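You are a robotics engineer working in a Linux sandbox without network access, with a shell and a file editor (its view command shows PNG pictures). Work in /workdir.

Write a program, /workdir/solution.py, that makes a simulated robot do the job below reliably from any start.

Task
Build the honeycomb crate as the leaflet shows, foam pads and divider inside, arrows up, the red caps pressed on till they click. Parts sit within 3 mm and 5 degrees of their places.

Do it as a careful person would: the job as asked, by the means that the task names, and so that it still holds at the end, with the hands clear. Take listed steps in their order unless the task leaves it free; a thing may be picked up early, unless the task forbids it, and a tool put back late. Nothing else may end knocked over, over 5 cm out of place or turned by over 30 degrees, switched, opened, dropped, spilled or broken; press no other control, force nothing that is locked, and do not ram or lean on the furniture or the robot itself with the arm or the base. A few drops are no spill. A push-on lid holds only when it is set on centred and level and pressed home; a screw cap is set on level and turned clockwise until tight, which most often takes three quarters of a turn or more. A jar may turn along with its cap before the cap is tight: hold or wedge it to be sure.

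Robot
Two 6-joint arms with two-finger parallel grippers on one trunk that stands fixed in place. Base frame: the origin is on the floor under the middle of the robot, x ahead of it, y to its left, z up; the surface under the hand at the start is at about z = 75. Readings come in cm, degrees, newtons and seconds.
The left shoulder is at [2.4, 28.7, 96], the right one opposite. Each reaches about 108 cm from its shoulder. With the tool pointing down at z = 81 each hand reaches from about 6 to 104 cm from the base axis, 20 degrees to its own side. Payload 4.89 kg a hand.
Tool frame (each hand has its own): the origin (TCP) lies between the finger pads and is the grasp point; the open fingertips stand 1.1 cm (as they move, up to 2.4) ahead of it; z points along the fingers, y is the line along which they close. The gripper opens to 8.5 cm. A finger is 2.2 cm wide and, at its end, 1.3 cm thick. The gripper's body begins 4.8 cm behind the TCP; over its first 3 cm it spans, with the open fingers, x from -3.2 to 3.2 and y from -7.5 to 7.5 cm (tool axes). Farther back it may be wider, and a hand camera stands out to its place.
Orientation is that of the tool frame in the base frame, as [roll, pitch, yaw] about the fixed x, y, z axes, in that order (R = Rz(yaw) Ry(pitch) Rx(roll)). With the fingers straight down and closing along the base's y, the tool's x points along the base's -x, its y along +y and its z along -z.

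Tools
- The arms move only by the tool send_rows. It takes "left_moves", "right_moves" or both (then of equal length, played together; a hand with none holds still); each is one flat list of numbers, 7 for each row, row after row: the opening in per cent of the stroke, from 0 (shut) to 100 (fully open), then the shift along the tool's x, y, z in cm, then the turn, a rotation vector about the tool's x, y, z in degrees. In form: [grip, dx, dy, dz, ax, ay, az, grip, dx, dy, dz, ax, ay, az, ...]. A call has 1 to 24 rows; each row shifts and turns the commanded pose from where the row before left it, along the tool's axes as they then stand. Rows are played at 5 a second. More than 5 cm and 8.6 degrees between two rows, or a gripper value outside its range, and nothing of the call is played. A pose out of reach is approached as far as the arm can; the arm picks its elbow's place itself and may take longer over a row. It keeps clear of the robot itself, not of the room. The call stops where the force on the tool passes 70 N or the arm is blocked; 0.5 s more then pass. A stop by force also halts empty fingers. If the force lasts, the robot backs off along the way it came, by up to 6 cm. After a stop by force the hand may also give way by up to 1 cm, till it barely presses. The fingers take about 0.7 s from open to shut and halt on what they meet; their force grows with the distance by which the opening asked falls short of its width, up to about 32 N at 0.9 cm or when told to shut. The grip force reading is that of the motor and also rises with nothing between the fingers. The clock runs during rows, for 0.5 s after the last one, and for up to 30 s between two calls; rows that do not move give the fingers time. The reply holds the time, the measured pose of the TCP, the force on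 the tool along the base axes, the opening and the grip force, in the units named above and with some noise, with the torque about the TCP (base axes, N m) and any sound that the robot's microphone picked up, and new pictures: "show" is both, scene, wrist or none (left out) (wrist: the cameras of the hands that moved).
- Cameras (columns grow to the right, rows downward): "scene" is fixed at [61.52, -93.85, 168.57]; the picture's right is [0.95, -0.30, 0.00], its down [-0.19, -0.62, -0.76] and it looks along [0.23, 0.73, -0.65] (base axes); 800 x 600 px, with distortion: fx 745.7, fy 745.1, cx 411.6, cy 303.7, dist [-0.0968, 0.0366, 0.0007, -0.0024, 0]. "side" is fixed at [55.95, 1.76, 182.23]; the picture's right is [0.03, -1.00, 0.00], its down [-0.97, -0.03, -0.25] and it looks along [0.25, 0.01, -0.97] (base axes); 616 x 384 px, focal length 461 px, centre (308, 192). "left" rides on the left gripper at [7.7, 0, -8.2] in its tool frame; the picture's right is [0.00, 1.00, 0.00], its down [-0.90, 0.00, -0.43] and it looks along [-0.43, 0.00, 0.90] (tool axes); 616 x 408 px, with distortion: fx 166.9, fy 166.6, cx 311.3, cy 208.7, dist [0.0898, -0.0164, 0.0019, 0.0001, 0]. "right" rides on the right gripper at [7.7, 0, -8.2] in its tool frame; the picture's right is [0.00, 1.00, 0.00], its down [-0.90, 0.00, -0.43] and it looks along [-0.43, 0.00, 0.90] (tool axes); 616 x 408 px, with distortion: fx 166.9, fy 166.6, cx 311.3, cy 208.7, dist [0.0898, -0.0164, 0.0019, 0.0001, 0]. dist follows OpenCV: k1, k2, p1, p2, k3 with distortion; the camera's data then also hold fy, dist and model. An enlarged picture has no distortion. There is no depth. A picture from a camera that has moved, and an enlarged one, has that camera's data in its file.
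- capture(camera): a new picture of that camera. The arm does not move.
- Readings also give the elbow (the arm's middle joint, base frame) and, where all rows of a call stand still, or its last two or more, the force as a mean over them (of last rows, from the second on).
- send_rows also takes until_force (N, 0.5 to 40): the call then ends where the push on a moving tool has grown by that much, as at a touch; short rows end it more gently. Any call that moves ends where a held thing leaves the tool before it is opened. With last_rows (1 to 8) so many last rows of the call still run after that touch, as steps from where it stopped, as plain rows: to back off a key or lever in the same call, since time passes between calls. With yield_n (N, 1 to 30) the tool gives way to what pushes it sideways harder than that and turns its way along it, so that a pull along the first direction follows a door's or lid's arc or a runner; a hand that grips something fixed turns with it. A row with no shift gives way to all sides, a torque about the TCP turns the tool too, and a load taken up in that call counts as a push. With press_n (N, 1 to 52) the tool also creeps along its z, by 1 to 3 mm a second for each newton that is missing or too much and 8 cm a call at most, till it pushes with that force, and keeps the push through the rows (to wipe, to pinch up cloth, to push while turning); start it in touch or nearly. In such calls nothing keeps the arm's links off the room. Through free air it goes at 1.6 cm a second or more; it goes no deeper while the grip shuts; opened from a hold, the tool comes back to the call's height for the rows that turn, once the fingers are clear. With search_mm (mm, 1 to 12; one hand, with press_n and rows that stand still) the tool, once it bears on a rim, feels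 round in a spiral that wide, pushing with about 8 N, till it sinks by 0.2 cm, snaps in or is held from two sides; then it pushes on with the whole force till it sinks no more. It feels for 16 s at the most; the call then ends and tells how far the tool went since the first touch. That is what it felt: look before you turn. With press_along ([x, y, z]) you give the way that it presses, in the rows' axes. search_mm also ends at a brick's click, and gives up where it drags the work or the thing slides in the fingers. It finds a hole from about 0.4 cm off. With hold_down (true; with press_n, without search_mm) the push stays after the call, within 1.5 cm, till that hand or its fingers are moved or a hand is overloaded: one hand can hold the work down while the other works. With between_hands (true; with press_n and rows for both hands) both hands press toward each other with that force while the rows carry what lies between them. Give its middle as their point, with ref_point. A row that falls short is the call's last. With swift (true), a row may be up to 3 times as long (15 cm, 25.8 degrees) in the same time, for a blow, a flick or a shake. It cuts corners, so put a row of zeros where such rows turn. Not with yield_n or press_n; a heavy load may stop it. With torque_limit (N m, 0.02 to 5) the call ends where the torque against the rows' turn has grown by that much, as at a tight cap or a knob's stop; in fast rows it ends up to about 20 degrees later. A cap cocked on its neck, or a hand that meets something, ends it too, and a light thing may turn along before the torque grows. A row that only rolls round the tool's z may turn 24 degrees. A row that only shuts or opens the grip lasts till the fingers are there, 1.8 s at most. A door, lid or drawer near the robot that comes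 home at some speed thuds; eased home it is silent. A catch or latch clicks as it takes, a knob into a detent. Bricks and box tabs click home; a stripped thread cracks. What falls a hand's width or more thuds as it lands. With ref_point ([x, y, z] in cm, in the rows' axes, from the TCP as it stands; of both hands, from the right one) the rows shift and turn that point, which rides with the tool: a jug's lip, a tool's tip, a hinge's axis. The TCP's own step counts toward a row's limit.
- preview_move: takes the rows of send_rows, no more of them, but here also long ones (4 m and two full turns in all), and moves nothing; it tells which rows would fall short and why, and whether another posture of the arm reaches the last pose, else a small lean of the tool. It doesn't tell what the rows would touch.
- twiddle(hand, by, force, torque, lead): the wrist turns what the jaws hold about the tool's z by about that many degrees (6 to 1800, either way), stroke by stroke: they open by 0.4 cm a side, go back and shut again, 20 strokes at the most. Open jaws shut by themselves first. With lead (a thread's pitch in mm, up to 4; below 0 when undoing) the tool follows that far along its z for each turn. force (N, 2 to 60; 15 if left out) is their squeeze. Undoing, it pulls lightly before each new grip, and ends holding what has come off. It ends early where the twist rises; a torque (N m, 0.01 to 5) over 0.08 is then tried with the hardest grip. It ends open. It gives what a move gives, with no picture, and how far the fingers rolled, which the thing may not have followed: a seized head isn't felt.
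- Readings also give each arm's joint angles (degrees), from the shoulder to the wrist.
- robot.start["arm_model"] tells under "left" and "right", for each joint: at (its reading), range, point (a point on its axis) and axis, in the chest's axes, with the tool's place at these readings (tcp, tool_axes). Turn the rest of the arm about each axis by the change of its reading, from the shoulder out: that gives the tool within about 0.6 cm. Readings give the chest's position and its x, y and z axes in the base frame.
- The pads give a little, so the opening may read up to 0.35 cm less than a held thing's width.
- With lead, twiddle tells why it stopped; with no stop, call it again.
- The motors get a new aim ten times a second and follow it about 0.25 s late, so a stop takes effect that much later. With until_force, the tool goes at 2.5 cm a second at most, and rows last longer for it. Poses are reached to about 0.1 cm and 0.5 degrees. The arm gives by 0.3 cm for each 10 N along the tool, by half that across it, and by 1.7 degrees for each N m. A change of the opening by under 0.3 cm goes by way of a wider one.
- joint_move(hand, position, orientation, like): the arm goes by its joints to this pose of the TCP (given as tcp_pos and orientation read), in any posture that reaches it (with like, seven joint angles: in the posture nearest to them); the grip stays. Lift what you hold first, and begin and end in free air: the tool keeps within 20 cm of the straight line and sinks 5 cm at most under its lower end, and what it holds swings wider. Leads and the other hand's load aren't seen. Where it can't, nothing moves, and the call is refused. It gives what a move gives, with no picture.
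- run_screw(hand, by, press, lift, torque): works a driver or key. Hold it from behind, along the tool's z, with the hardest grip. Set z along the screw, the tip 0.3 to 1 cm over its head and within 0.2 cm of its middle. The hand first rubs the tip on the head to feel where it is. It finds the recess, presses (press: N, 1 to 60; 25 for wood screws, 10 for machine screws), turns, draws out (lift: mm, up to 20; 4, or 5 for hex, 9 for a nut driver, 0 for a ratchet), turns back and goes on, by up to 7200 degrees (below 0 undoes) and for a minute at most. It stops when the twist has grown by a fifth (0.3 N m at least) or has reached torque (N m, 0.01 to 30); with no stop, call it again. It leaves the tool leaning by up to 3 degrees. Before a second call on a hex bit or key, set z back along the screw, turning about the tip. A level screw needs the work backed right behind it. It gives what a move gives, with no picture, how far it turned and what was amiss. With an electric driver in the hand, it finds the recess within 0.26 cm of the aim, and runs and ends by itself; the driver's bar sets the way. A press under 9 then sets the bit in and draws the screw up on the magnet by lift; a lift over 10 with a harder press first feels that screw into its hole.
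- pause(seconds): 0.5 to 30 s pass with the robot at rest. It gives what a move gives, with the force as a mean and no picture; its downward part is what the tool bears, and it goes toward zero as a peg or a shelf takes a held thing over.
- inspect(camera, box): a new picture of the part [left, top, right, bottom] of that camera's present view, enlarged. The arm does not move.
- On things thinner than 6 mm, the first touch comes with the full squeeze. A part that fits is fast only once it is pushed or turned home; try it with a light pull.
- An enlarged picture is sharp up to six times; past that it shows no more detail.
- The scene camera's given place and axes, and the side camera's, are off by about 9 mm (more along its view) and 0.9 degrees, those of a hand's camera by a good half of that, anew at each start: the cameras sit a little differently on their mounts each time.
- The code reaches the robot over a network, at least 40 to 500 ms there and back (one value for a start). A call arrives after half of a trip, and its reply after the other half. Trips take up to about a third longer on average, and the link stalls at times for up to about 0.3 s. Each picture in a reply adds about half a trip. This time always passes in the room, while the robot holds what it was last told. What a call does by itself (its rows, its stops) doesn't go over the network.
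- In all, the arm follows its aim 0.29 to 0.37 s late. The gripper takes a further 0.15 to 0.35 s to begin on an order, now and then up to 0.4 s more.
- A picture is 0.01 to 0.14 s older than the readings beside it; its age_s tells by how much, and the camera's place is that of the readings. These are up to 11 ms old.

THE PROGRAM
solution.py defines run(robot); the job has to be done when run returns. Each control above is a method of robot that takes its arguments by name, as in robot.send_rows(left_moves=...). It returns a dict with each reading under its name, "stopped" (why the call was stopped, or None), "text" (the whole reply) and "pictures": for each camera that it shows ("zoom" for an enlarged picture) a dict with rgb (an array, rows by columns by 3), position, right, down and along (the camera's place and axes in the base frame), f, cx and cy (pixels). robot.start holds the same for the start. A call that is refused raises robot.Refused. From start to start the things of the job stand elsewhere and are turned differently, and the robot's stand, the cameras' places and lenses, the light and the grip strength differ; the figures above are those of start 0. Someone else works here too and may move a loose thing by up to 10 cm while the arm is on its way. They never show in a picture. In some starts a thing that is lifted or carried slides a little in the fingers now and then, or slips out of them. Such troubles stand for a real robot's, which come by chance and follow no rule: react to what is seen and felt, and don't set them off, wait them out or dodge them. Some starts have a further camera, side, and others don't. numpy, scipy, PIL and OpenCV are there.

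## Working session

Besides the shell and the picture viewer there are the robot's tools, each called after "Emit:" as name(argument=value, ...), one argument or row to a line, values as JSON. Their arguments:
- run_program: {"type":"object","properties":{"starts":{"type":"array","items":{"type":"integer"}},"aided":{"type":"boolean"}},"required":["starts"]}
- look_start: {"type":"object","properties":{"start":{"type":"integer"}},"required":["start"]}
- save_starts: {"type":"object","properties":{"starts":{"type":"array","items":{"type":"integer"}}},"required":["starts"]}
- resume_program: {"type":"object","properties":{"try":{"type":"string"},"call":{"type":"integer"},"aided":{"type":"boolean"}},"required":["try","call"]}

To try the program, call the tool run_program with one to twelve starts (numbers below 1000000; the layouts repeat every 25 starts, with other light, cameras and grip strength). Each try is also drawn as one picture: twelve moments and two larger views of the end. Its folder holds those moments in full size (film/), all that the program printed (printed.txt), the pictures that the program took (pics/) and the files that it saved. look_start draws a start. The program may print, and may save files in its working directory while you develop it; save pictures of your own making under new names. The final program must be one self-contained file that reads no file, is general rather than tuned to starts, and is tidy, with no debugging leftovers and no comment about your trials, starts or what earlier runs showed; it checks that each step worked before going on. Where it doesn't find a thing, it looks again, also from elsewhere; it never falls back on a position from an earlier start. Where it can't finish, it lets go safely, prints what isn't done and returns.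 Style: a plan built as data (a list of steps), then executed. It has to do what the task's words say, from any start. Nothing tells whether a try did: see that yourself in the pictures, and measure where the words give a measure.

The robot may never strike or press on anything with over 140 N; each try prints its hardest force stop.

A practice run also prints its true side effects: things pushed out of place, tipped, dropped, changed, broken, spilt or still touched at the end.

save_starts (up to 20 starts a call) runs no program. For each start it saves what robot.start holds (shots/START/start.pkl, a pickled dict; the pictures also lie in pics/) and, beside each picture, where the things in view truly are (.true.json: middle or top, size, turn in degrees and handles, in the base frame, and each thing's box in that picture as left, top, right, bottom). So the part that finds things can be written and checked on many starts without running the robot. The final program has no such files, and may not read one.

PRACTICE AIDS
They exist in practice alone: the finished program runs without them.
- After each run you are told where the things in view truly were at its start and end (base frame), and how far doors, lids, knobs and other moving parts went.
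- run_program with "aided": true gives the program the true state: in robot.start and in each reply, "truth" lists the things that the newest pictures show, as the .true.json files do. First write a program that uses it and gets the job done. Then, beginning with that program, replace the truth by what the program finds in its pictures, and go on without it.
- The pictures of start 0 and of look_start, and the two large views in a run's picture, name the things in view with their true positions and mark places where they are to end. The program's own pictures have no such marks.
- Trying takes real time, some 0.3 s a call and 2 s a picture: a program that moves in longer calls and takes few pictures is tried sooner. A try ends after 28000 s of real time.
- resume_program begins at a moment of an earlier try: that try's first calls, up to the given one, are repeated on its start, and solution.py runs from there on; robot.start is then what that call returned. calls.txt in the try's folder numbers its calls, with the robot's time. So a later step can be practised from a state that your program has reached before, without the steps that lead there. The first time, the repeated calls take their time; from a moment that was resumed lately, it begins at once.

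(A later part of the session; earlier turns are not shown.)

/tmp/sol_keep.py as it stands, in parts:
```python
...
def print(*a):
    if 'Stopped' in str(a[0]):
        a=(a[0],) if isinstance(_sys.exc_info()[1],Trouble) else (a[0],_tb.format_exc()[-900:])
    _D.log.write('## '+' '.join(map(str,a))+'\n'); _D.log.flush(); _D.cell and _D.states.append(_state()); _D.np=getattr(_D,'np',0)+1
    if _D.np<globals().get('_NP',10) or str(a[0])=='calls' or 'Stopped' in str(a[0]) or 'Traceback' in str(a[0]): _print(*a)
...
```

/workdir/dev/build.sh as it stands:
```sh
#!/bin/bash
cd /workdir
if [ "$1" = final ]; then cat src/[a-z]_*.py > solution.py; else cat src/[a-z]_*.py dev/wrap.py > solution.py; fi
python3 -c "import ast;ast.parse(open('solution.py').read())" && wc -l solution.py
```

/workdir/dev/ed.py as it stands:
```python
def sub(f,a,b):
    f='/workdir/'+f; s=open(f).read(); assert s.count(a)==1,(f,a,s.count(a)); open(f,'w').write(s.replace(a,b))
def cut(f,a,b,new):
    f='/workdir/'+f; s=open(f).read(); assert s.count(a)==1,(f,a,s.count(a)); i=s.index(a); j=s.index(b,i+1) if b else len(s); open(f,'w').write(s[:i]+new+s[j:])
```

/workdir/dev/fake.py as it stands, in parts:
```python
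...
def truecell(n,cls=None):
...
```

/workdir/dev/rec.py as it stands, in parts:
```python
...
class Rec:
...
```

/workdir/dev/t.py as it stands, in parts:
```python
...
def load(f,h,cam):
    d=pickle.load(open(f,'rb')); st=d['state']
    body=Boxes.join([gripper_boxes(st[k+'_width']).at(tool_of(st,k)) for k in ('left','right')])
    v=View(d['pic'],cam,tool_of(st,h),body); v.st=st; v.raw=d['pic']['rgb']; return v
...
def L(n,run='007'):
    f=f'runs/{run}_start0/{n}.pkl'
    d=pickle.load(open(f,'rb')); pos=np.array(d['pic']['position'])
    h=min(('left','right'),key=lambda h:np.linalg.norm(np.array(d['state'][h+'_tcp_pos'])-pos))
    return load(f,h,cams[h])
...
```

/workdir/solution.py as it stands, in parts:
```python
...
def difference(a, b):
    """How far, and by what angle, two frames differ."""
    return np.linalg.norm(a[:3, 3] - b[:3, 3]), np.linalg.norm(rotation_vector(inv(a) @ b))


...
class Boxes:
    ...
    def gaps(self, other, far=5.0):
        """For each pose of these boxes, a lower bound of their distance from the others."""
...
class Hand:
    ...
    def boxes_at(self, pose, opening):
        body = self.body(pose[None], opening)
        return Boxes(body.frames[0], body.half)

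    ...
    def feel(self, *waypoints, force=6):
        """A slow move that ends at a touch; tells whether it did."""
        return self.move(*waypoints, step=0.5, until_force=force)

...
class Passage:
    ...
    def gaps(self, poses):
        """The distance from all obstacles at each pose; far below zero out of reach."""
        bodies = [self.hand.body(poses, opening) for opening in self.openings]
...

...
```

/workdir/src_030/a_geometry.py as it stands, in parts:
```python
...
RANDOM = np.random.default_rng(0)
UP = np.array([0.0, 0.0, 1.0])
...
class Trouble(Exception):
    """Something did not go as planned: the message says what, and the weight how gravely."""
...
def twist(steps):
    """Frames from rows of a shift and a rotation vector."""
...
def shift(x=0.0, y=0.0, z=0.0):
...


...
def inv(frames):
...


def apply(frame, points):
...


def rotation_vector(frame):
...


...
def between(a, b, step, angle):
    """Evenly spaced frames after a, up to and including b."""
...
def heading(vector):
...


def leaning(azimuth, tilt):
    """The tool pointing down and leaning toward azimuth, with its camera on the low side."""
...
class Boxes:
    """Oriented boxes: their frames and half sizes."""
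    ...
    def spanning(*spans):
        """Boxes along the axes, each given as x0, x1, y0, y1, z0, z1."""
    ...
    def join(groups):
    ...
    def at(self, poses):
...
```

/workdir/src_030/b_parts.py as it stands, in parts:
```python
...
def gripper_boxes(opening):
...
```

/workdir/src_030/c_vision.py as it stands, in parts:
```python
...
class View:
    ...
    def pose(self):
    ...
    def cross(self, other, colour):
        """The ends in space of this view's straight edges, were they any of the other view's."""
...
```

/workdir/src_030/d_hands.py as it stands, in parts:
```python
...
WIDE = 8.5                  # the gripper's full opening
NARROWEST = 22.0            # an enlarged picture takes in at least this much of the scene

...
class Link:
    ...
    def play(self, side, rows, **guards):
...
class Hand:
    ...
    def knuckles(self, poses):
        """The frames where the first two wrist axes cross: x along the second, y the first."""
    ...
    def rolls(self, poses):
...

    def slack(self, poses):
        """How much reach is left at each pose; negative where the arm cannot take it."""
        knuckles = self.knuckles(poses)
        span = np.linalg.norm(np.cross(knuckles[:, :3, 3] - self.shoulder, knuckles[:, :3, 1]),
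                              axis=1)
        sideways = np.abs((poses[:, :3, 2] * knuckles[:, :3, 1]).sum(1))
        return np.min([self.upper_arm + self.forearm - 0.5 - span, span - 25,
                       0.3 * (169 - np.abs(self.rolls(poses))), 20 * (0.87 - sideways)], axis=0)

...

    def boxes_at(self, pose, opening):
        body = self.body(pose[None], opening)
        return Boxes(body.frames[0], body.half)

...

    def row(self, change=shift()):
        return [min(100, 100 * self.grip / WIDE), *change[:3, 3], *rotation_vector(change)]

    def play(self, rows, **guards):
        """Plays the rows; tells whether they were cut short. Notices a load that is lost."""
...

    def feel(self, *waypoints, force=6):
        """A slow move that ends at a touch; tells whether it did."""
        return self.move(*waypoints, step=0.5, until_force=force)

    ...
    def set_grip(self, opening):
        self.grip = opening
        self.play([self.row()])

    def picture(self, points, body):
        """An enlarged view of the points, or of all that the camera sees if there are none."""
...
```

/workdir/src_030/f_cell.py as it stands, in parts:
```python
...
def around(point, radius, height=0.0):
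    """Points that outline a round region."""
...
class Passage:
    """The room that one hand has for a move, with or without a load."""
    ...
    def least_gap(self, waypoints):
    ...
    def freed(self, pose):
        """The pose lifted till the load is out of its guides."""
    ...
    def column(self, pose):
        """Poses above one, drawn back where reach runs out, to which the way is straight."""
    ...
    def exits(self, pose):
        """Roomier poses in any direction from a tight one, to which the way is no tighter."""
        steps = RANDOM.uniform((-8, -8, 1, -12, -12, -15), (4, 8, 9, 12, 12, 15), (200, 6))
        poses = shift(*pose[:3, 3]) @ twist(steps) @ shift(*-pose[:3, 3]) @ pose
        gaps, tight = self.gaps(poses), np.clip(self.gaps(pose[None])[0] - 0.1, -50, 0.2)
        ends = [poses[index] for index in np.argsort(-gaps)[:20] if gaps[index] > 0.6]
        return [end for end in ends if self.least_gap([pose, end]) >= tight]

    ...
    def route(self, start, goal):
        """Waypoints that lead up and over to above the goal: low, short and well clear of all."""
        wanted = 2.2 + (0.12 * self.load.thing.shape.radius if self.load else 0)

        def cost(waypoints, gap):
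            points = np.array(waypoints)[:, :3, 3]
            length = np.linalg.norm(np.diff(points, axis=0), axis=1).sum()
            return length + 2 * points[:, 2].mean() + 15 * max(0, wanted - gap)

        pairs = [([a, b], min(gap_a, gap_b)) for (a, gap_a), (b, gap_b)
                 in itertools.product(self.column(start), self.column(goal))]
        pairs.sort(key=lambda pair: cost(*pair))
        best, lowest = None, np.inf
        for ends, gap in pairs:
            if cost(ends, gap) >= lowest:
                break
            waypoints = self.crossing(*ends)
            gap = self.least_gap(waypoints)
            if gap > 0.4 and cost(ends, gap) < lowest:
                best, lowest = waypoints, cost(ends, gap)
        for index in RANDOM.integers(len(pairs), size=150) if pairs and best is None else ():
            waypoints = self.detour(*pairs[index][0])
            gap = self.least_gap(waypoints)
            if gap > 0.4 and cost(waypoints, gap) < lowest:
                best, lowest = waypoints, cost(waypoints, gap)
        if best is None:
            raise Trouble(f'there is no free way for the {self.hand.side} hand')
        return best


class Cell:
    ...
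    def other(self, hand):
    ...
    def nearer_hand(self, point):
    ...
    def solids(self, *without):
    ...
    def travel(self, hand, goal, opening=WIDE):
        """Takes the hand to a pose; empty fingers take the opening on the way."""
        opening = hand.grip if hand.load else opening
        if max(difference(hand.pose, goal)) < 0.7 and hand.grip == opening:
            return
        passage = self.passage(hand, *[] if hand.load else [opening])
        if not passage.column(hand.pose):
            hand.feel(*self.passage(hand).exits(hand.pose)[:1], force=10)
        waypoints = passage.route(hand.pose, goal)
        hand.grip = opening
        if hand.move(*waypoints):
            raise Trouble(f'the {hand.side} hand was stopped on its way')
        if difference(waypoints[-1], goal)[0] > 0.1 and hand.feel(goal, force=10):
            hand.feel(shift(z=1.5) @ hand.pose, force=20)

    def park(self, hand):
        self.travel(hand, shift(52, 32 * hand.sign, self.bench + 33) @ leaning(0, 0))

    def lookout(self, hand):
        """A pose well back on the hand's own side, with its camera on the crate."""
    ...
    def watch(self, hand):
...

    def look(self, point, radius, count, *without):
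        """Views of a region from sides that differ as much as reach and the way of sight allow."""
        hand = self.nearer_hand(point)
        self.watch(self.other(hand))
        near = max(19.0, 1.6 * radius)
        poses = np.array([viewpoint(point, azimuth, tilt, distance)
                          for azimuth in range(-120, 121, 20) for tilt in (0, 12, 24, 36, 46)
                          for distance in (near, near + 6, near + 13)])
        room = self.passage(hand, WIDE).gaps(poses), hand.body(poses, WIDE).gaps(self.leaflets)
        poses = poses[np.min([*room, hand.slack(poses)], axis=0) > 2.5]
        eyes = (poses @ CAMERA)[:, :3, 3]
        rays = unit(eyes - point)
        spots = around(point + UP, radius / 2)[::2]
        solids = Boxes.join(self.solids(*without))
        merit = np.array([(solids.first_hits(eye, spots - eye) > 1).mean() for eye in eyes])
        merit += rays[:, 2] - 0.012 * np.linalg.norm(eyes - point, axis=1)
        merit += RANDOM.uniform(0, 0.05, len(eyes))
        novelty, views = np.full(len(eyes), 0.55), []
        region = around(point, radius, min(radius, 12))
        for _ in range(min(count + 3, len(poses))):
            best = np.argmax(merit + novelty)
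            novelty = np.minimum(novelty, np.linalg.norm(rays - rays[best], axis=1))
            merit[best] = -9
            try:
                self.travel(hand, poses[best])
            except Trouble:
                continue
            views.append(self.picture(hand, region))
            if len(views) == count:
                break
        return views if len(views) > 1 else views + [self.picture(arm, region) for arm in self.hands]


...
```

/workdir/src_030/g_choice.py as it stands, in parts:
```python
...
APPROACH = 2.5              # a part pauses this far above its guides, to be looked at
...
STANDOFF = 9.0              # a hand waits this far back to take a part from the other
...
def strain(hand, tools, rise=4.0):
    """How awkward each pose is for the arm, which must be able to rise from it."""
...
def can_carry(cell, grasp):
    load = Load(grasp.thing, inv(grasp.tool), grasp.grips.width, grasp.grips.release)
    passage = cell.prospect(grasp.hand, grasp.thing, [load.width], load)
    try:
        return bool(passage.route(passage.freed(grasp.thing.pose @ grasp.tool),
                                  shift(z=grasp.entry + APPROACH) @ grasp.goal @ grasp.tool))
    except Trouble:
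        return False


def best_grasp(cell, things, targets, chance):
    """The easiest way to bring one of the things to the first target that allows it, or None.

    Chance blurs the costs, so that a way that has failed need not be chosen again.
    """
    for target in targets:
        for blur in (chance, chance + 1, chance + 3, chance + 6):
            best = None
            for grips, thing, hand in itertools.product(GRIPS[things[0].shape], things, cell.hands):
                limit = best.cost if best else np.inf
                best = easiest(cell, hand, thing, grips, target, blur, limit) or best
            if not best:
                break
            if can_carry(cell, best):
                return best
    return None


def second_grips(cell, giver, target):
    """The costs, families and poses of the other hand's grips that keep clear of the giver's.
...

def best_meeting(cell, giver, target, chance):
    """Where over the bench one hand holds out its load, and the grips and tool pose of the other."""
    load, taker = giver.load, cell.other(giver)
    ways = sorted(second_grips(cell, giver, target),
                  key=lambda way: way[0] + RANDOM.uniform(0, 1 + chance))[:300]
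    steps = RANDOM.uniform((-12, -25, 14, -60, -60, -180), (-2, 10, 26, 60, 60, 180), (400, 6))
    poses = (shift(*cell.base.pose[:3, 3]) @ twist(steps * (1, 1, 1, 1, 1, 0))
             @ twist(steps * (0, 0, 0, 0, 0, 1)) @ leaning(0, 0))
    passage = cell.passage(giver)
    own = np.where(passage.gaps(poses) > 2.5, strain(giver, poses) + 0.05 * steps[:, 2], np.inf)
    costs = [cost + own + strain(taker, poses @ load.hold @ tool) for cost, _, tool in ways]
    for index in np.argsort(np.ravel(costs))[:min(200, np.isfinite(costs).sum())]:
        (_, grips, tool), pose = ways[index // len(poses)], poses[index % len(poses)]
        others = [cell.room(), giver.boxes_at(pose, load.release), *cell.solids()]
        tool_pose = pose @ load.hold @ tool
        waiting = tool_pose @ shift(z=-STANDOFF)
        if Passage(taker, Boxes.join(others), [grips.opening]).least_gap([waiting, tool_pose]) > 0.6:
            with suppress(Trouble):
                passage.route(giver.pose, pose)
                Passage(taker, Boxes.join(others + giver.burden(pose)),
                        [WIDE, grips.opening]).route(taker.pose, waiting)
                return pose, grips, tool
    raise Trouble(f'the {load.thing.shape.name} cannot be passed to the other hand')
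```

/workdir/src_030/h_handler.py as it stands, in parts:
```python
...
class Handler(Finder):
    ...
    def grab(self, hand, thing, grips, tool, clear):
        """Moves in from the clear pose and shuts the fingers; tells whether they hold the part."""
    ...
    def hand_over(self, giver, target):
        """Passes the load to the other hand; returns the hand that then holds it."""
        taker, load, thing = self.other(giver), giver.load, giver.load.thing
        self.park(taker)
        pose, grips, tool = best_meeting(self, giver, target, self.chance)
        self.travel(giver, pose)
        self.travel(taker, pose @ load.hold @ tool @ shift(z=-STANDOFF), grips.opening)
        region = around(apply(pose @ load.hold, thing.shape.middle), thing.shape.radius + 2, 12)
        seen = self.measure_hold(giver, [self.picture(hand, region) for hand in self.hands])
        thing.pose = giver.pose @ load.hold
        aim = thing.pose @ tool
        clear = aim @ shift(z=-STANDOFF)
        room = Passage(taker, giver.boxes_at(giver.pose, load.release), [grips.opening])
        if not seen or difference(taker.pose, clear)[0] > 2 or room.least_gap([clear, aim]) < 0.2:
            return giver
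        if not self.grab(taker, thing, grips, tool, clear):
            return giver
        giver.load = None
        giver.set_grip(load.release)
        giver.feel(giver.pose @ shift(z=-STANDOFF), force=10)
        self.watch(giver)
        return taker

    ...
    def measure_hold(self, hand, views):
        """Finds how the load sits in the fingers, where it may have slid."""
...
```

```bash
cd /workdir; ls runs/030_start61; sed -n 503,518p runs/030_start61/calls.txt | cut -c1-260; cat dev/res.py; python3 - <<'E'
import pickle
s=pickle.load(open('shots/0/start.pkl','rb'))
import pprint
pprint.pprint(s['arm_model']['left'],width=150)
print(s['text'][:1500])
E
```

```text
calls.txt
film
film.png
log.txt
pics
printed.txt
rec.pkl
solution.py
v0.png
v1.png
v10.png
v100.png
v101.png
v102.png
v103.png
v104.png
v105.png
v106.png
v107.png
v108.png
v109.png
v11.png
v110.png
v111.png
v112.png
v113.png
v114.png
v115.png
v116.png
v117.png
v118.png
v119.png
v12.png
v120.png
v121.png
v122.png
v123.png
v124.png
v125.png
v126.png
v127.png
v128.png
v129.png
v13.png
v130.png
v131.png
v132.png
v133.png
v134.png
v135.png
v136.png
v137.png
v138.png
v139.png
v14.png
v140.png
v141.png
v142.png
v143.png
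v144.png
v145.png
v146.png
v147.png
v148.png
v149.png
v15.png
v150.png
v151.png
v152.png
v153.png
v154.png
v155.png
v156.png
v157.png
v158.png
v159.png
v16.png
v160.png
v161.png
v162.png
v163.png
v164.png
v165.png
v166.png
v167.png
v168.png
v169.png
v17.png
v170.png
v171.png
v172.png
v173.png
v174.png
v175.png
v176.png
v177.png
v178.png
v179.png
v18.png
v180.png
v181.png
v182.png
v183.png
v184.png
v185.png
v186.png
v187.png
v188.png
v189.png
v19.png
v190.png
v191.png
v192.png
v193.png
v194.png
v195.png
v196.png
v197.png
v198.png
v199.png
v2.png
v20.png
v200.png
v201.png
v202.png
v203.png
v204.png
v205.png
v206.png
v207.png
v208.png
v209.png
v21.png
v210.png
v22.png
v23.png
v24.png
v25.png
v26.png
v27.png
v28.png
v29.png
v3.png
v30.png
v31.png
v32.png
v33.png
v34.png
v35.png
v36.png
v37.png
v38.png
v39.png
v4.png
v40.png
v41.png
v42.png
v43.png
v44.png
v45.png
v46.png
v47.png
v48.png
v49.png
v5.png
v50.png
v51.png
v52.png
v53.png
v54.png
v55.png
v56.png
v57.png
v58.png
v59.png
v6.png
v60.png
v61.png
v62.png
v63.png
v64.png
v65.png
v66.png
v67.png
v68.png
v69.png
v7.png
v70.png
v71.png
v72.png
v73.png
v74.png
v75.png
v76.png
v77.png
v78.png
v79.png
v8.png
v80.png
v81.png
v82.png
v83.png
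v84.png
v85.png
v86.png
v87.png
v88.png
v89.png
v9.png
v90.png
v91.png
v92.png
v93.png
v94.png
v95.png
v96.png
v97.png
v98.png
v99.png
503 1072.8 s send_rows
504 1074.8 s send_rows
505 1078.2 s send_rows
506 1084.4 s send_rows
507 1087.0 s send_rows
508 1091.4 s send_rows
509 1092.9 s send_rows
510 1093.1 s inspect
511 1093.4 s inspect
512 1099.4 s send_rows
513 1106.5 s send_rows
514 1111.3 s send_rows
515 1116.5 s send_rows
516 1117.5 s send_rows
517 1117.8 s inspect
518 1118.1 s inspect
# res.py RUN CALL|end START [script]: dev build that resumes with the recorded state
import sys,pickle,base64,subprocess,zlib,numpy as np
run,call,n=sys.argv[1:4]
subprocess.run(['/workdir/dev/build.sh'])
r=pickle.load(open(f'/workdir/runs/{run}/rec.pkl','rb'))
s=dict(cams=r['cams'],base=np.array([[0,-1,0,75.2],[1,0,0,4],[0,0,1,80.3],[0,0,0,1.]]),things=[(a,h,h,'loose') for a,p,h,_ in r['things']],step=2) if call=='home' else [s for s in r['states'] if s['call']==int(call)][-1]
st=pickle.load(open(f'/workdir/shots/{n}/start.pkl','rb'))
keep={'arm_model':st['arm_model'],'pictures':{k:dict(v,rgb=v['rgb'].shape) for k,v in st['pictures'].items() if k in('left','right')}}
blob=base64.b64encode(zlib.compress(pickle.dumps((s,keep))))
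open('/workdir/solution.py','a').write(f'''
import base64 as _b64, zlib as _zl
_S,_K=_pk.loads(_zl.decompress(_b64.b64decode({blob!r})))
for _p in _K['pictures'].values(): _p['rgb']=np.full(_p['rgb'],128,np.uint8)
_ci0=Cell.__init__
def _ci2(self,robot):
    robot.start=dict(robot.start,**_K); _ci0(self,robot); _restore(self,_S)
Cell.__init__=_ci2
del PLAN[:_S['step']]
'''+(open(sys.argv[4]).read() if len(sys.argv)>4 else ''))
{'at': [15.21, 5.72, 0.0, 87.39, 93.13, 89.99, 15.22],
 'axis': [[0.0, 0.0, -1.0],
          [0.2624, 0.965, 0.0],
          [0.0, 0.0, 0.0],
          [0.2624, 0.965, 0.0],
          [-0.2624, -0.965, 0.0],
          [0.965, -0.2624, 0.0004],
          [-0.0003, 0.0003, 1.0]],
 'point': [[6.0, 42.0, 0.0],
           [2.38, 28.68, 0.0],
           [2.38, 28.68, 0.0],
           [9.9, 40.21, 42.29],
           [47.67, 29.94, 40.16],
           [44.34, 17.69, 40.16],
           [53.99, 15.06, 30.17]],
 'range': [[-170.0, 170.0], [-95.0, 112.0], [0.0, 0.0], [2.0, 164.0], [-66.0, 273.0], [-170.0, 170.0], [-175.0, 175.0]],
 'slides': [False, False, False, False, False, False, False],
 'tcp': [54.0, 15.05, 15.96],
 'tool_axes': [[-1.0, -0.0002, -0.0003], [-0.0002, 1.0, -0.0003], [0.0003, -0.0003, -1.0]]}
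clock: 0.0
left_tcp_pos: [54.01, 15.06, 111.95]
left_orientation: [180.0, 0.0, -180.0]
left_ft_force: [0.8, 0.4, -0.4]
left_moment: [0.02, -0.01, -0.03]
left_width: 8.53
left_gripper_force: 0.0
left_joint angles: [15.2, 5.7, 0.0, 87.4, 93.1, 90.0, 15.2]
left_elbow: [9.93, 40.23, 138.38]
right_tcp_pos: [65.58, -36.4, 107.25]
right_orientation: [-179.8, 0.1, 180.0]
right_ft_force: [0.4, -0.1, -0.3]
right_moment: [0.04, -0.02, 0.02]
right_width: 8.51
right_gripper_force: 0.1
right_joint angles: [-7.5, 13.0, 0.0, 85.8, 98.8, 90.1, -7.5]
right_elbow: [15.58, -42.74, 137.39]
chest position: [0.01, -0.01, 95.98]
chest axes: [[1.0, 0.0, 0.0], [0.0, 1.0, 0.0], [0.0, 0.0, 1.0]]
```

```bash
cd /workdir; cat dev/rec.py dev/fake.py dev/ed.py | cut -c1-220
```

```text
exec(open('/workdir/dev/t.py').read()); exec(open('/workdir/dev/fake.py').read())
SN={s.name:s for s in (BASE,POST,LID,PAD,CAP,*BOARDS)}
class Rec:
    def __init__(s,d):
        s.d='/workdir/runs/'+d; s.r=pickle.load(open(s.d+'/rec.pkl','rb')); s.c={}
        s.cams={h:Camera(e,b) for h,(e,b) in s.r['cams'].items()}
        s.base=s.r['base']
    def v(s,i):
        if i not in s.c:
            d=s.r['views'][i]; pic=dict(d['pic'],rgb=cv2.imread(f'{s.d}/v{i}.png')[:,:,::-1])
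            s.c[i]=View(pic,s.cams[d['side']],d['tool'],Boxes(*d['body'])); t=d['truth'] or []
            s.c[i].truth=t['things'] if isinstance(t,dict) else t
        return s.c[i]
    def m(s,k):
        f=s.r['fits'][k]; return Matcher(SN[f['shape']],[s.v(i) for i in f['views']],[Boxes(*b) for b in f['others']]),f
    def showfit(s,ks,sc=1,nc=2):
        ims=[];names=[]
        for k in ks:
            m,f=s.m(k)
            for i in range(len(m.views)): ims.append(overlay(m,f['result'],i,sc)); names.append(f"fit{k} v{f['views'][i]}")
        sheet(ims,nc,names=names)
    def showviews(s,ids,nc=3,sc=1):
        sheet([cv2.resize(cv2.imread(f'{s.d}/v{i}.png'),None,fx=sc,fy=sc) for i in ids],nc,names=[f'v{i}' for i in ids])
_w=open('/workdir/dev/wrap.py').read(); _SN=SN; exec(_w[_w.index('def _restore'):_w.index('_D.states=[]')])
def cell_at(R,k,n=0):
    s=R.r['states'][k]; r=Fake(n); c=Builder(r); c.fake=r; r.st.update(s['readings']); c.link.readings=dict(r.st); _restore(c,s)
    c.assigned=[t for t in c.things if t.place is not None]; return c
def states(R): return [(k,s['step'],s['call']) for k,s in enumerate(R.r['states'])]
# kinematic stand-in for planning tests
class Fake:
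    def __init__(s,n=0):
        s.start=pickle.load(open(f'/workdir/shots/{n}/start.pkl','rb')); s.st=dict(s.start); s.st['text']=''; s.st['stopped']=None; s.n=0
    def put(s,h,p,o,w=8.5):
        s.st[h+'_tcp_pos']=list(p); s.st[h+'_orientation']=list(o); s.st[h+'_width']=w
    def send_rows(s,**kw):
        s.n+=1
        for h in ('left','right'):
            if h+'_moves' in kw:
                T=tool_of(s.st,h)
                for r in np.reshape(kw[h+'_moves'],(-1,7)): T=T@twist(r[1:])
                w=r[0]*8.5/100
                s.put(h,T[:3,3],Rotation.from_matrix(T[:3,:3]).as_euler('xyz',degrees=True),max(w,getattr(s,'width',{}).get(h,0)))
        return dict(s.st)
import json
SH={'corner post':POST,'corner cap':CAP,'foam pad':PAD,'crate lid':LID,'white divider':DIVIDER,'long wall':LONG_WALL,'short wall':SHORT_WALL}
def truthlist(n):
    out=[]
    for f in glob.glob(f'/workdir/shots/{n}/pics/*.true.json'):
        d=json.load(open(f)); d=d['things'] if isinstance(d,dict) else d
        for t in d:
            if not any(t['name']==u['name'] and np.linalg.norm(np.subtract(t['centre'],u['centre']))<.5 for u in out): out.append(t)
    return out
def truecell(n,cls=None):
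    r=Fake(n); c=(cls or Builder)(r); b=shift(75.2,4,80.3)@turn(z=90); c.base=Thing(BASE,b,b,'built'); c.fake=r
    for t in truthlist(n):
        sh=SH[t['name']]
        if sh in (POST,*BOARDS): continue
        p=shift(*t['centre'][:2],75)@turn(z=t['yaw']); c.things.append(Thing(sh,p,p))
    for y,a in ((-30.5,180),(-25.5,90),(-20.5,0),(-15.5,-90)):
        p=shift(90,y,75.8)@turn(z=a); c.things.append(Thing(POST,p,p))
    for x,sh in ((66.4,SHORT_WALL),(69.7,SHORT_WALL),(73,DIVIDER),(76.3,LONG_WALL),(79.6,LONG_WALL)):
        p=shift(x,-24.5,75.8)@turn(z=90); c.things.append(Thing(sh,p,p))
    c.add_fixtures()
    return c
CORN=[((-1,-1),0),((1,-1),90),((1,1),180),((-1,1),270)]
PLACES=[(PAD,shift(0,-3.7)),(PAD,shift(0,3.7))]+[(POST,shift(x*10.5,y*7.2)@turn(z=a)) for (x,y),a in CORN]+[(DIVIDER,shift())]+[(LONG_WALL,shift(0,y)) for y in (-7.2,7.2)]+[(SHORT_WALL,shift(x)@turn(z=90)) for x in (10.5
def sub(f,a,b):
    f='/workdir/'+f; s=open(f).read(); assert s.count(a)==1,(f,a,s.count(a)); open(f,'w').write(s.replace(a,b))
def cut(f,a,b,new):
    f='/workdir/'+f; s=open(f).read(); assert s.count(a)==1,(f,a,s.count(a)); i=s.index(a); j=s.index(b,i+1) if b else len(s); open(f,'w').write(s[:i]+new+s[j:])
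```

```bash
cd /workdir; cat dev/t.py | cut -c1-200 | head -20; cat > /tmp/j1.py <<'E'
exec(open('/workdir/dev/rec.py').read())
R=Rec('030_start61'); mv=R.r['moves']
c=truecell(0); L=c.hands[0]
def T(o,h): 
    p=shift(*o[h+'_tcp_pos']); p[:3,:3]=Rotation.from_euler('xyz',o[h+'_orientation'],degrees=True).as_matrix(); return p
def joints(hand,pose):
    k=hand.knuckles(pose[None])[0]; across=k[:3,1]; out=k[:3,0]
    j=k[:3,3]-hand.offset*across; d=j-hand.shoulder
    fw=np.cross(across,UP); r,z=d@fw,d[2]; s=np.hypot(r,z)
    el=180-np.degrees(np.arccos(np.clip((hand.upper_arm**2+hand.forearm**2-s*s)/(2*hand.upper_arm*hand.forearm),-1,1)))
    a=np.degrees(np.arccos(np.clip((hand.upper_arm**2+s*s-hand.forearm**2)/(2*hand.upper_arm*s),-1,1)))
    sh=90-np.degrees(np.arctan2(z,r))-a
    th=np.degrees(np.arctan2(out[2],out@fw))
    return np.array([-heading(fw),sh,el,sh+el+th,th,np.degrees(np.arccos(pose[:3,2]@across)),hand.rolls(pose[None])[0],hand.slack(pose[None])[0]])
if __name__=='__main__':
  print(joints(L,L.pose), L.shoulder,L.offset,L.upper_arm,L.forearm,L.wrist,L.length)
  for i,(kw,o) in enumerate(mv):
    if np.allclose(o['left_tcp_pos'],[59.07,17.01,116.93],atol=.011) and 'left_moves' in kw: break
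  for q in (i-2,i-1,i):
    p=T(mv[q-1][1],'left'); print('call')
    for r in np.reshape(mv[q][0]['left_moves'],(-1,7))[::1]:
        p=p@twist(r[1:])
        if q!=i-1: print(p[:3,3].round(1),joints(L,p).round(0))
    print('actual',T(mv[q][1],'left')[:3,3],joints(L,T(mv[q][1],'left')).round(0))
E
python3 /tmp/j1.py
```

```text
import sys,glob,pickle,time
src=''.join(open(f).read() for f in sorted(glob.glob('/workdir/src/[a-z]_*.py')))
exec(compile(src,'sol','exec'),globals())
np.set_printoptions(precision=3,suppress=True,linewidth=170)
def tool_of(st,h):
    T=np.eye(4); T[:3,3]=st[h+'_tcp_pos']; T[:3,:3]=Rotation.from_euler('xyz',st[h+'_orientation'],degrees=True).as_matrix(); return T
def load(f,h,cam):
    d=pickle.load(open(f,'rb')); st=d['state']
    body=Boxes.join([gripper_boxes(st[k+'_width']).at(tool_of(st,k)) for k in ('left','right')])
    v=View(d['pic'],cam,tool_of(st,h),body); v.st=st; v.raw=d['pic']['rgb']; return v
def overlay(m,pose,i=0,sc=2,shade=True):
    v=m.views[i]; im=(np.clip(v.rgb,0,1)**.8*255).astype(np.uint8)[:,:,::-1].copy()
    im=cv2.resize(im,None,fx=sc,fy=sc,interpolation=cv2.INTER_CUBIC)
    shape=m.shape; local=(inv(v.pose)@pose)[None].astype(np.float32)
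    seen=m.sight(v,m.depths[i],local,shape.points)[2][0]&m.contours(local,...)[0]
    seen[seen]=~shape.hides(inv(local[0])[:3,3],shape.points[seen])
    pts,edges,normals,n=m.matches(v,m.depths[i],pose,2)
    ok={tuple(p) for p,e,nn in zip(pts,edges,normals) if abs((v.project(apply(pose,[p]))[0]-e)@nn)<1.6}
    for p,q in zip(shape.points[seen],v.project(apply(pose,shape.points[seen]))):
        cv2.circle(im,tuple(int(x) for x in ((q+.5)*sc-.5)*16),int(16*max(1,sc*.6)),(0,255,0) if tuple(p) in ok else (255,0,255),-1,cv2.LINE_AA,4)
[ 15.205   5.729  87.364  93.093  -0.     90.    -15.205  17.4  ] [ 6.01 41.99 95.98] -13.398206389020851 42.50113912149691 39.19926912470695 9.997971487828659 24.20368782166819
call
[ 51.9  31.9 108. ] [ -4.  -5. 104. 100.   1.  90.   4.  17.]
[ 51.9  31.9 108. ] [ -4.  -5. 104. 100.   1.  90.   4.  17.]
[ 51.7  30.2 107.3] [ -5.  -7. 107. 102.   2.  96.   2.  15.]
[ 51.5  28.4 106.7] [ -7.  -8. 110. 106.   3. 103.   1.  13.]
[ 51.3  26.6 106. ] [ -8.  -9. 114. 109.   5. 109.  -1.  11.]
[ 51.1  24.8 105.3] [ -8. -11. 118. 114.   6. 115.  -3.   9.]
[ 50.9  23.1 104.7] [ -9. -11. 122. 119.   9. 121.  -6.   7.]
[ 50.6  21.3 104. ] [-10. -12. 127. 126.  11. 127.  -9.   5.]
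[ 50.4  19.5 103.4] [-10. -11. 131. 135.  15. 132. -14.   4.]
[ 50.2  17.7 102.7] [-10.  -9. 136. 146.  20. 138. -20.   3.]
[ 50.   15.9 102. ] [ -9.  -5. 140. 161.  27. 142. -28.   2.]
[ 49.8  14.2 101.4] [ -8.   1. 144. 181.  36. 146. -38.   1.]
[ 49.6  12.4 100.7] [ -6.  11. 145. 205.  48. 148. -52.  -0.]
[ 49.4  10.6 100.1] [ -3.  22. 144. 228.  62. 147. -67.   0.]
[49.1  8.8 99.4] [  0.  31. 141. 248.  75. 144. -80.   1.]
[48.9  7.1 98.7] [  4.  39. 138. 263.  86. 139. -92.   2.]
[48.7  5.3 98.1] [   9.   45.  134.  274.   94.  132. -100.    4.]
[48.5  3.5 97.4] [  14.   51.  130.  281.  101.  124. -106.    6.]
[48.3  1.7 96.8] [  20.   55.  124.  286.  106.  115. -109.    9.]
[48.1 -0.1 96.1] [  25.   59.  119.  289.  111.  106. -112.   12.]
[48.1 -0.1 96.1] [  25.   59.  119.  289.  111.  106. -112.   12.]
[48.1 -0.1 96.1] [  25.   59.  119.  289.  111.  106. -112.   12.]
actual [48.82  5.35 98.32] [   9.   44.  134.  272.   94.  132. -100.    4.]
call
actual [48.7   4.78 97.47] [  10.   46.  134.  273.   94.  130. -100.    4.]
call
[48.7  4.8 97.5] [  9.  41. 136. 263.  86. 134. -92.   4.]
[48.7  4.8 97.5] [  8.  36. 138. 251.  77. 136. -84.   3.]
[48.7  4.8 97.5] [  8.  29. 140. 237.  68. 136. -75.   3.]
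[48.7  4.8 97.5] [  8.  29. 140. 237.  68. 136. -75.   3.]
[49.3  5.6 98.7] [  6.  23. 140. 224.  61. 139. -64.   2.]
[50.   6.3 99.9] [  5.  17. 139. 210.  54. 140. -53.   2.]
[ 50.6   7.1 101.1] [  3.  11. 137. 195.  47. 141. -41.   2.]
[ 51.3   7.9 102.3] [  3.   6. 135. 181.  40. 140. -30.   2.]
[ 51.9   8.7 103.5] [  2.   2. 132. 168.  34. 138. -20.   2.]
[ 52.6   9.4 104.7] [  2.  -0. 128. 157.  29. 136. -11.   3.]
[ 53.2  10.2 105.9] [  2.  -2. 124. 148.  26. 133.  -3.   4.]
[ 53.9  11.  107.1] [  3.  -3. 120. 140.  23. 130.   4.   5.]
[ 54.5  11.7 108.3] [  3.  -3. 116. 134.  21. 126.  10.   6.]
[ 55.2  12.5 109.5] [  4.  -3. 112. 128.  19. 122.  16.   7.]
[ 55.8  13.3 110.8] [  4.  -3. 108. 124.  18. 118.  21.   8.]
[ 56.4  14.1 112. ] [  5.  -2. 105. 120.  17. 114.  26.   9.]
[ 57.1  14.8 113.2] [  6.  -2. 101. 117.  17. 109.  30.  11.]
[ 57.7  15.6 114.4] [  7.  -1.  98. 114.  17. 105.  35.  12.]
[ 58.4  16.4 115.6] [  8.  -0.  95. 112.  18. 101.  39.  14.]
[ 59.   17.2 116.8] [  9.   0.  93. 111.  18.  97.  44.  15.]
[ 59.   17.2 116.8] [  9.   0.  93. 111.  18.  97.  44.  15.]
[ 59.   17.2 116.8] [  9.   0.  93. 111.  18.  97.  44.  15.]
actual [ 59.07  17.01 116.93] [  9.   0.  92. 110.  18.  96.  44.  15.]
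```

```bash
cd /workdir; for d in runs/0*; do if [ -f $d/log.txt ] && ! grep -q '_DROP\|_seen=set' $d/solution.py; then s=$(grep -c '^== ' $d/log.txt); [ $s -ge 3 ] && echo "$d steps=$s $(grep -o 'the [a-z ]* slipped' $d/log.txt | sed 's/the //; s/ slipped//' | tr '\n' ',') $(grep -o '^## Stopped[^.]*\|^## The crate is built' $d/log.txt | cut -c4-70)"; fi; done | cut -c6-; cat > /tmp/j2.py <<'E'
exec(open('/tmp/j1.py').read().replace("__name__=='__main__'","0"))
Rr=c.hands[1]
def P(p,o):
    q=shift(*p); q[:3,:3]=Rotation.from_euler('xyz',o,degrees=True).as_matrix(); return q
l=L.boxes_at(P([59.07,17.01,116.93],[171.7,17.1,124.6]),8.5)
for p,o in (([72.1,13.96,104.97],[179.7,-11.2,-0.7]),([72.39,14.02,103.66],[179.7,-11.2,-0.7]),([71.3,13.38,107.54],[179.9,-7.6,-0.6])):
    b=Rr.boxes_at(P(p,o),1.0); print(b.gaps(l,far=20), joints(Rr,P(p,o)))
import glob
out=[]
for d in sorted(glob.glob('/workdir/runs/027*'))[:6]:
    mv=pickle.load(open(d+'/rec.pkl','rb'))['moves']
    for (k0,o0),(kw,o) in zip(mv,mv[1:]):
        h='left' if 'left_moves' in kw else 'right'
        if o['stopped']: continue
        p=T(o0,h)
        rows=np.reshape(kw[h+'_moves'],(-1,7))
        for r in rows: p=p@twist(r[1:])
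        out.append((*difference(p,T(o,h)),len(rows),'until_force' in kw,np.abs(rows[-1,1:]).max()>0))
out=np.array(out,float)
for g in (0,1):
  for m in (0,1):
    s=out[(out[:,3]==g)&(out[:,4]==m)]
    if len(s): print(g,m,len(s),np.percentile(s[:,:2],[50,90,99,99.9,100],axis=0).T)
E
python3 /tmp/j2.py
```

```text
021_start3 steps=12  Stopped: too many attempts have failed
022_start1 steps=17  Stopped: too many attempts have failed
022_start3 steps=23  The crate is built
024_start12 steps=16  Stopped: there is no place to look from
024_start8 steps=23 pad, The crate is built
025_start25 steps=23  The crate is built
025_start27 steps=21 cap,cap, Stopped: The truth value of an array with more than one element is 
025_start29 steps=23 long wall, The crate is built
025_start30 steps=22 cap,post, Stopped: too many attempts have failed
025_start31 steps=23  The crate is built
025_start32 steps=23  The crate is built
025_start34 steps=17  Stopped: no hand can get at the pad
025_start35 steps=22 cap, Stopped: there is no place to look from
026_start27 steps=23  The crate is built
026_start30 steps=23  The crate is built
026_start34 steps=23  The crate is built
026_start35 steps=16 short wall, Stopped: the short wall is not to be found
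026_start36 steps=23  The crate is built
026_start38 steps=23  The crate is built
026_start39 steps=23  The crate is built
026_start40 steps=4 pad, Stopped: there is no free way for the left hand
026_start41 steps=23  The crate is built
026_start42 steps=23  The crate is built
027_start30 steps=23  The crate is built
027_start35 steps=23  The crate is built
027_start38 steps=23  The crate is built
027_start40 steps=23  Stopped: the long wall is not to be found
027_start43 steps=23 cap, The crate is built
027_start44 steps=23  The crate is built
027_start45 steps=23  The crate is built
027_start46 steps=23  The crate is built
027_start47 steps=23 cap, The crate is built
027_start48 steps=8 pad,cap,post, Stopped: no hand can get at the post
[0] [ -33.181   51.664   31.338   92.17     9.169   96.467 -146.608    2.531]
[0] [ -33.106   51.959   32.718   93.854    9.177   96.455 -146.683    2.802]
[0] [ -32.513   53.36    23.239   82.921    6.322   94.227 -147.113    1.171]
0 0 241 [[0.014 0.054 0.233 0.303 0.321]
 [0.    0.2   0.527 0.579 0.592]]
0 1 922 [[0.115 0.244 0.365 0.473 0.551]
 [0.288 0.473 0.627 0.702 0.717]]
1 1 1504 [[0.086 0.2   0.49  0.715 0.902]
 [0.1   0.347 0.565 0.887 1.215]]
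```

```bash
cd /workdir; cat > /tmp/e1.py <<'E'
exec(open('/workdir/dev/ed.py').read())
cut('src/d_hands.py','    def slack(self, poses):','    def boxes_at(','''    def forearms(self, knuckles):
        """The frames at the forearm's end, with x toward the elbow, and how far the arm spans."""
        across = knuckles[:, :3, 1]
        joint = knuckles[:, :3, 3] - self.offset * across
        span = np.linalg.norm(joint - self.shoulder, axis=1, keepdims=True)
        back = (self.shoulder - joint) / span
        cosine = ((span ** 2 + self.forearm ** 2 - self.upper_arm ** 2)
                  / (2 * span * self.forearm)).clip(-1, 1)
        to_elbow = cosine * back + np.sqrt(1 - cosine ** 2) * np.cross(across, back)
        frames = knuckles.copy()
        frames[:, :3] = np.stack([to_elbow, across, np.cross(to_elbow, across), joint], 2)
        return frames, span[:, 0]

    def slack(self, poses):
        """How much reach is left at each pose; negative where the arm cannot take it."""
        knuckles = self.knuckles(poses)
        forearms, span = self.forearms(knuckles)
        along, _, across = np.einsum('nij,ni->jn', forearms[:, :3, :3], knuckles[:, :3, 0])
        bend = np.degrees(np.arctan2(-across, -along) - 0.24 + math.pi) % 360 - 180
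        sideways = np.abs((poses[:, :3, 2] * knuckles[:, :3, 1]).sum(1))
        return np.min([self.upper_arm + self.forearm - 0.5 - span, span - 25,
                       0.3 * (169 - np.abs(self.rolls(poses))), 20 * (0.87 - sideways),
                       0.3 * (160 - np.abs(bend))], axis=0)

    def body(self, poses, opening):
        """The boxes of the gripper, the wrist and the forearm at each pose."""
        knuckles = self.knuckles(poses)
        housings = Boxes.spanning((-6, 10, -4, 4, -4, 4), (-4, 4, 0, 19 * self.sign, -4, 4))
        forearm = Boxes.spanning((0, self.forearm + 5, -5, 5, -5, 5))
        return Boxes.join([gripper_boxes(opening).at(poses), housings.at(knuckles),
                           forearm.at(self.forearms(knuckles)[0])])

''')
cut('src/d_hands.py','    def row(self, change','    def feel(','''    def play(self, poses, **guards):
        """Goes through the poses; tells whether it fell short. Notices a load that is lost."""
        grip = min(100, 100 * self.grip / WIDE)
        rows = [[grip, *change[:3, 3], *rotation_vector(change)]
                for change in inv([self.aim, *poses[:-1]]) @ poses]
        stopped = self.link.play(self.side, rows, **guards)
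        short = bool(stopped) or np.greater(difference(self.pose, poses[-1]), (1.2, 2.5)).any()
        self.aim = self.pose if short else poses[-1].copy()
        if self.load and (self.opening < 0.6 * self.load.width or 'left the' in (stopped or '')):
            thing = self.load.thing
            thing.state, thing.pose, self.load = 'lost', self.pose @ self.load.hold, None
            raise Trouble(f'the {thing.shape.name} slipped out of the fingers')
        return short

    def move(self, *waypoints, step=3.0, **guards):
        """Goes straight from waypoint to waypoint; tells whether the move was cut short."""
        self.aim[:3, 3] = self.pose[:3, 3]
        poses = [self.aim]
        for waypoint in waypoints:
            poses += [*between(poses[-1], waypoint, step, 7.0), waypoint]
        poses = poses[1:-1] if guards else poses[1:] + poses[-1:]
        return any(self.play(poses[first:first + ROWS], **guards)
                   for first in range(0, len(poses), ROWS))

''')
sub('src/d_hands.py',"self.play([self.row()])","self.play([self.aim])")
sub('src/d_hands.py',"NARROWEST = 22.0 ","ROWS = 24                   # at most, in one call\nNARROWEST = 22.0 ")
E
python3 /tmp/e1.py; cat > /tmp/j3.py <<'E'
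exec(open('/tmp/j1.py').read().replace("__name__=='__main__'","0"))
rng=np.random.default_rng(0)
for h in c.hands:
  for k in range(8):
    p=shift(*rng.uniform((45,-10,90),(70,10,110)))@twist([0,0,0,*rng.normal(size=3)*90])
    kn=h.knuckles(p[None]); f,span=h.forearms(kn)
    along,_,across=np.einsum('nij,ni->jn', f[:, :3, :3], kn[:, :3, 0])
    print(joints(h,p)[3].round(), (np.degrees(np.arctan2(-across,-along))+90).round(),(np.degrees(np.arctan2(across,-along))+90).round())
E
python3 /tmp/j3.py
```

```text
-43.0 [-43.] [223.]
30.0 [30.] [150.]
-19.0 [-19.] [199.]
165.0 [165.] [15.]
-13.0 [-13.] [193.]
287.0 [-73.] [253.]
234.0 [234.] [-54.]
-23.0 [-23.] [203.]
45.0 [45.] [135.]
39.0 [39.] [141.]
303.0 [-57.] [237.]
40.0 [40.] [140.]
3.0 [3.] [177.]
33.0 [33.] [147.]
273.0 [-87.] [267.]
29.0 [29.] [151.]
```

```bash
cd /workdir; cat > /tmp/e2.py <<'E'
exec(open('/workdir/dev/ed.py').read())
cut('src/d_hands.py',"        bend = np.degrees(","    def body(",'''        unfolded = np.abs(np.degrees(np.arctan2(across, along)) - 13.5)
        sideways = np.abs((poses[:, :3, 2] * knuckles[:, :3, 1]).sum(1))
        return np.min([self.upper_arm + self.forearm - 0.5 - span, span - 25,
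                       0.3 * (unfolded - 16), 20 * (0.87 - sideways),
                       0.3 * (169 - np.abs(self.rolls(poses)))], axis=0)

''')
# routes
sub('src/f_cell.py',"(-8, -8, 1, -12, -12, -15), (4, 8, 9, 12, 12, 15), (200, 6))","(-12, -10, 0, -12, -12, -15), (4, 10, 9, 12, 12, 15), (300, 6))")
sub('src/f_cell.py','''        ends = [poses[index] for index in np.argsort(-gaps)[:20] if gaps[index] > 0.6]
        return [end for end in ends if self.least_gap([pose, end]) >= tight]''','''        ends = [poses[index] for index in np.argsort(-gaps)[:60] if gaps[index] > 0.6]
        return itertools.islice((end for end in ends if self.least_gap([pose, end]) >= tight), 5)''')
sub('src/f_cell.py','''"""Waypoints that lead up and over to above the goal: low, short and well clear of all."""''','''"""Waypoints, if any, that lead up and over to above the goal: low, short and clear."""''')
sub('src/f_cell.py',"best, lowest = None, np.inf\n        for ends","best, lowest = [], np.inf\n        for ends")
sub('src/f_cell.py',"if pairs and best is None else ()","if pairs and not best else ()")
sub('src/f_cell.py','''        if best is None:
            raise Trouble(f'there is no free way for the {self.hand.side} hand')
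        return best''','''        return best''')
cut('src/f_cell.py',"        if not passage.column(hand.pose):","        hand.grip = opening",'''        waypoints = passage.route(hand.pose, goal)
        if not waypoints and passage.column(goal):
            end = next((end for end in passage.exits(hand.pose) if passage.route(end, goal)), None)
            if end is not None:
                hand.feel(end, force=10)
                waypoints = passage.route(hand.pose, goal)
        if not waypoints:
            raise Trouble(f'there is no free way for the {hand.side} hand')
''')
cut('src/f_cell.py',"    def look(self, point","        near = max(",'''    def look(self, point, radius, count):
        hand = self.nearer_hand(point)
        self.watch(self.other(hand))
        return self.survey(hand, point, radius, count)

    def survey(self, hand, point, radius, count):
        """Views of a region from sides that differ as much as reach and the way of sight allow."""
''')
sub('src/f_cell.py',"solids = Boxes.join(self.solids(*without))\n        merit","solids = Boxes.join([self.other(hand).boxes, *self.solids()])\n        merit")
sub('src/f_cell.py',"        return views if len(views) > 1 else views + [self.picture(arm, region) for arm in self.hands]","        if len(views) < 2:\n            views += [self.picture(arm, region) for arm in self.hands]\n        return views")
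cut('src/g_choice.py',"    try:\n        return bool(passage.route(passage.freed","\n\ndef best_grasp",'''    return bool(passage.route(passage.freed(grasp.thing.pose @ grasp.tool),
                              shift(z=grasp.entry + APPROACH) @ grasp.goal @ grasp.tool))
''')
cut('src/g_choice.py',"def best_meeting(",None,'''def can_meet(cell, giver, pose, grips, tool):
    """Whether both hands get to a meeting, and the giver away from it."""
    load, taker = giver.load, cell.other(giver)
    fixed, taking = [cell.room(), *cell.solids()], pose @ load.hold @ tool
    waiting, leaving = taking @ shift(z=-STANDOFF), pose @ shift(z=-STANDOFF)

    def passage(hand, opening, *obstacles):
        return Passage(hand, Boxes.join(fixed + list(obstacles)), [opening])

    giving, held = giver.boxes_at(pose, load.release), taker.boxes_at(taking, grips.width)
    burden = giver.burden(pose)
    return (passage(taker, grips.opening, giving).least_gap([waiting, taking]) > 0.6
            and passage(giver, load.release, held).least_gap([pose, leaving]) > 0.6
            and cell.passage(giver).route(giver.pose, pose)
            and passage(taker, WIDE, giving, *burden).route(taker.pose, waiting)
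            and passage(giver, WIDE, held, *burden).route(leaving, cell.lookout(giver)))


def best_meeting(cell, giver, target, chance):
    """Where over the bench one hand holds out its load, and how the other is to take it."""
    load, taker = giver.load, cell.other(giver)
    ways = sorted(second_grips(cell, giver, target),
                  key=lambda way: way[0] + RANDOM.uniform(0, 1 + chance))[:300]
    steps = RANDOM.uniform((-8, -22, 12, -60, -60, -180), (0, 14, 26, 60, 60, 180), (600, 6))
    poses = (shift(*cell.base.pose[:3, 3]) @ twist(steps * (1, 1, 1, 1, 1, 0))
             @ twist(steps * (0, 0, 0, 0, 0, 1)) @ leaning(0, 0)
             @ shift(*-apply(load.hold, load.thing.shape.middle)))
    roomy = cell.passage(giver).gaps(poses) > 2.5
    own = np.where(roomy, strain(giver, poses) + 0.05 * steps[:, 2], np.inf)
    costs = [cost + own + strain(taker, poses @ load.hold @ tool) for cost, _, tool in ways]
    for index in np.argsort(np.ravel(costs))[:min(200, np.isfinite(costs).sum())]:
        (_, grips, tool), pose = ways[index // len(poses)], poses[index % len(poses)]
        if can_meet(cell, giver, pose, grips, tool):
            return pose, grips, tool
    raise Trouble(f'the {load.thing.shape.name} cannot be passed to the other hand')


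''')
cut('src/h_handler.py',"        self.park(taker)","        giver.load = None",'''        self.park(taker)
        pose, grips, tool = best_meeting(self, giver, target, self.chance)
        self.travel(giver, pose)
        middle, radius = apply(giver.pose @ load.hold, thing.shape.middle), thing.shape.radius + 2
        views = self.survey(taker, middle, radius, 2)
        if not self.measure_hold(giver, views + [self.picture(giver, around(middle, radius, 12))]):
            return giver
        thing.pose = giver.pose @ load.hold
        aim = thing.pose @ tool
        clear = aim @ shift(z=-STANDOFF)
        room = Passage(taker, giver.boxes_at(giver.pose, load.release), [grips.opening])
        if room.least_gap([clear, aim]) < 0.2:
            return giver
        self.travel(taker, clear, grips.opening)
        if difference(taker.pose, clear)[0] > 1 or not self.grab(taker, thing, grips, tool, clear):
            return giver
''')
E
python3 /tmp/e2.py; grep -n "look(" src/*.py; cat dev/kin2.py dev/kin.py
```

```text
src/f_cell.py:201:    def look(self, point, radius, count):
src/f_cell.py:348:        views = self.look(apply(fit.pose, shape.middle), shape.radius + 3, 3)
src/f_cell.py:366:            views = self.look(point, 18, 4)
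src/f_cell.py:467:            views = self.look(point, 16, 4)
src/i_builder.py:104:        views = self.look(apply(self.base.pose, (0, 0, 4)), 16, 3) if built else []
# random fallen posts / boards, dry run
exec(open('/workdir/dev/kin.py').read())
kind,seed,n=sys.argv[1],int(sys.argv[2]),int(sys.argv[3]); rng=np.random.default_rng(seed)
for k in range(n):
    if kind=='post':
        R,cell,t=case_cell(cases()[7]); others_built(cell,t)
        while True:
            roll=rng.choice([0,90,180,270,-135+360,45]); att=turn(z=rng.uniform(0,360))@turn(y=90)@turn(z=roll)
            if roll in (225,) and False: continue
            p=shift(rng.uniform(84,101),rng.uniform(-32,12),75)@POST.lying(att)
            if t.shape.solids.at(p).gaps(Boxes.join(cell.solids(t)))[0]>0.05 and np.sort(apply(p,POST.vertices)[:,2])[5]<75.12: break
        d=f'roll {roll} yaw {heading(p[:,2]):.0f}'
    else:
        R,cell,t=case_cell(cases()[rng.choice([4,13,20])]); a=rng.choice([90,-90,180]); p=t.home@turn(x=rng.uniform(-3,3))@t.shape.lying(turn(y=a)); d=f'{t.shape.name} {a}'
    t.pose=p; print(t.middle.round(0),d,*dry(cell,t),flush=True)
# kinematic dry run of bring() with the senses stubbed
exec(open('/workdir/dev/cases.py').read())
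def stub(cell,log):
    cell.picture=lambda h,p:None; cell.confirm=lambda h,t:None; cell.measure_hold=lambda h,v:True; cell.follow_base=lambda v:np.eye(4)
    cell.examine=lambda h,t,g:None; cell.fake.width={}; cell.fake.st['stopped']=None; cell.fake.st['text']=''
    def lower(h,goal,entry,floor): h.feel(shift(z=floor)@goal@inv(h.load.hold)); log.append(f'set {h.side[0]} floor {floor:.1f}'); return True
    cell.lower=lower; g0=cell.grab
    def grab(h,t,grips,tool,clear):
        cell.fake.width[h.side]=grips.width; log.append(f'{h.side[0]} w{grips.width} z{tool[2,3]:.1f} tilt{180-tilt_of(clear):.0f}'); return g0(h,t,grips,tool,clear)
    cell.grab=grab
    for h in cell.hands:
        def sg(o,h=h,s=h.set_grip):
            if o: cell.fake.width.pop(h.side,0)
            s(o)
        h.set_grip=sg
def others_built(cell,t):
    if t.shape is POST:
        free=[p for p in CORNERS if not any(u.shape is POST and u.state=='built' and difference(u.pose,cell.base.pose@p)[0]<2 for u in cell.things)]
        for u in cell.things:
            if u.shape is POST and u is not t and u.state=='loose': u.pose=cell.base.pose@free.pop(0); u.state='built'
        t.place=free[0]
def dry(cell,t):
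    log=[]; stub(cell,log); t0=time.time()
    for h in cell.hands: h.load=None; h.set_grip(WIDE); cell.watch(h)
    try: cell.bring([t],t.place)
    except Trouble as e: log.append('!! '+str(e))
    return ' | '.join(log),round(time.time()-t0)
if sys.argv[0].endswith('kin.py'):
  for i in map(int,sys.argv[1:]):
    R,cell,t=case_cell(cases()[i]); others_built(cell,t); print(i,t.shape.name,*dry(cell,t),flush=True)
```

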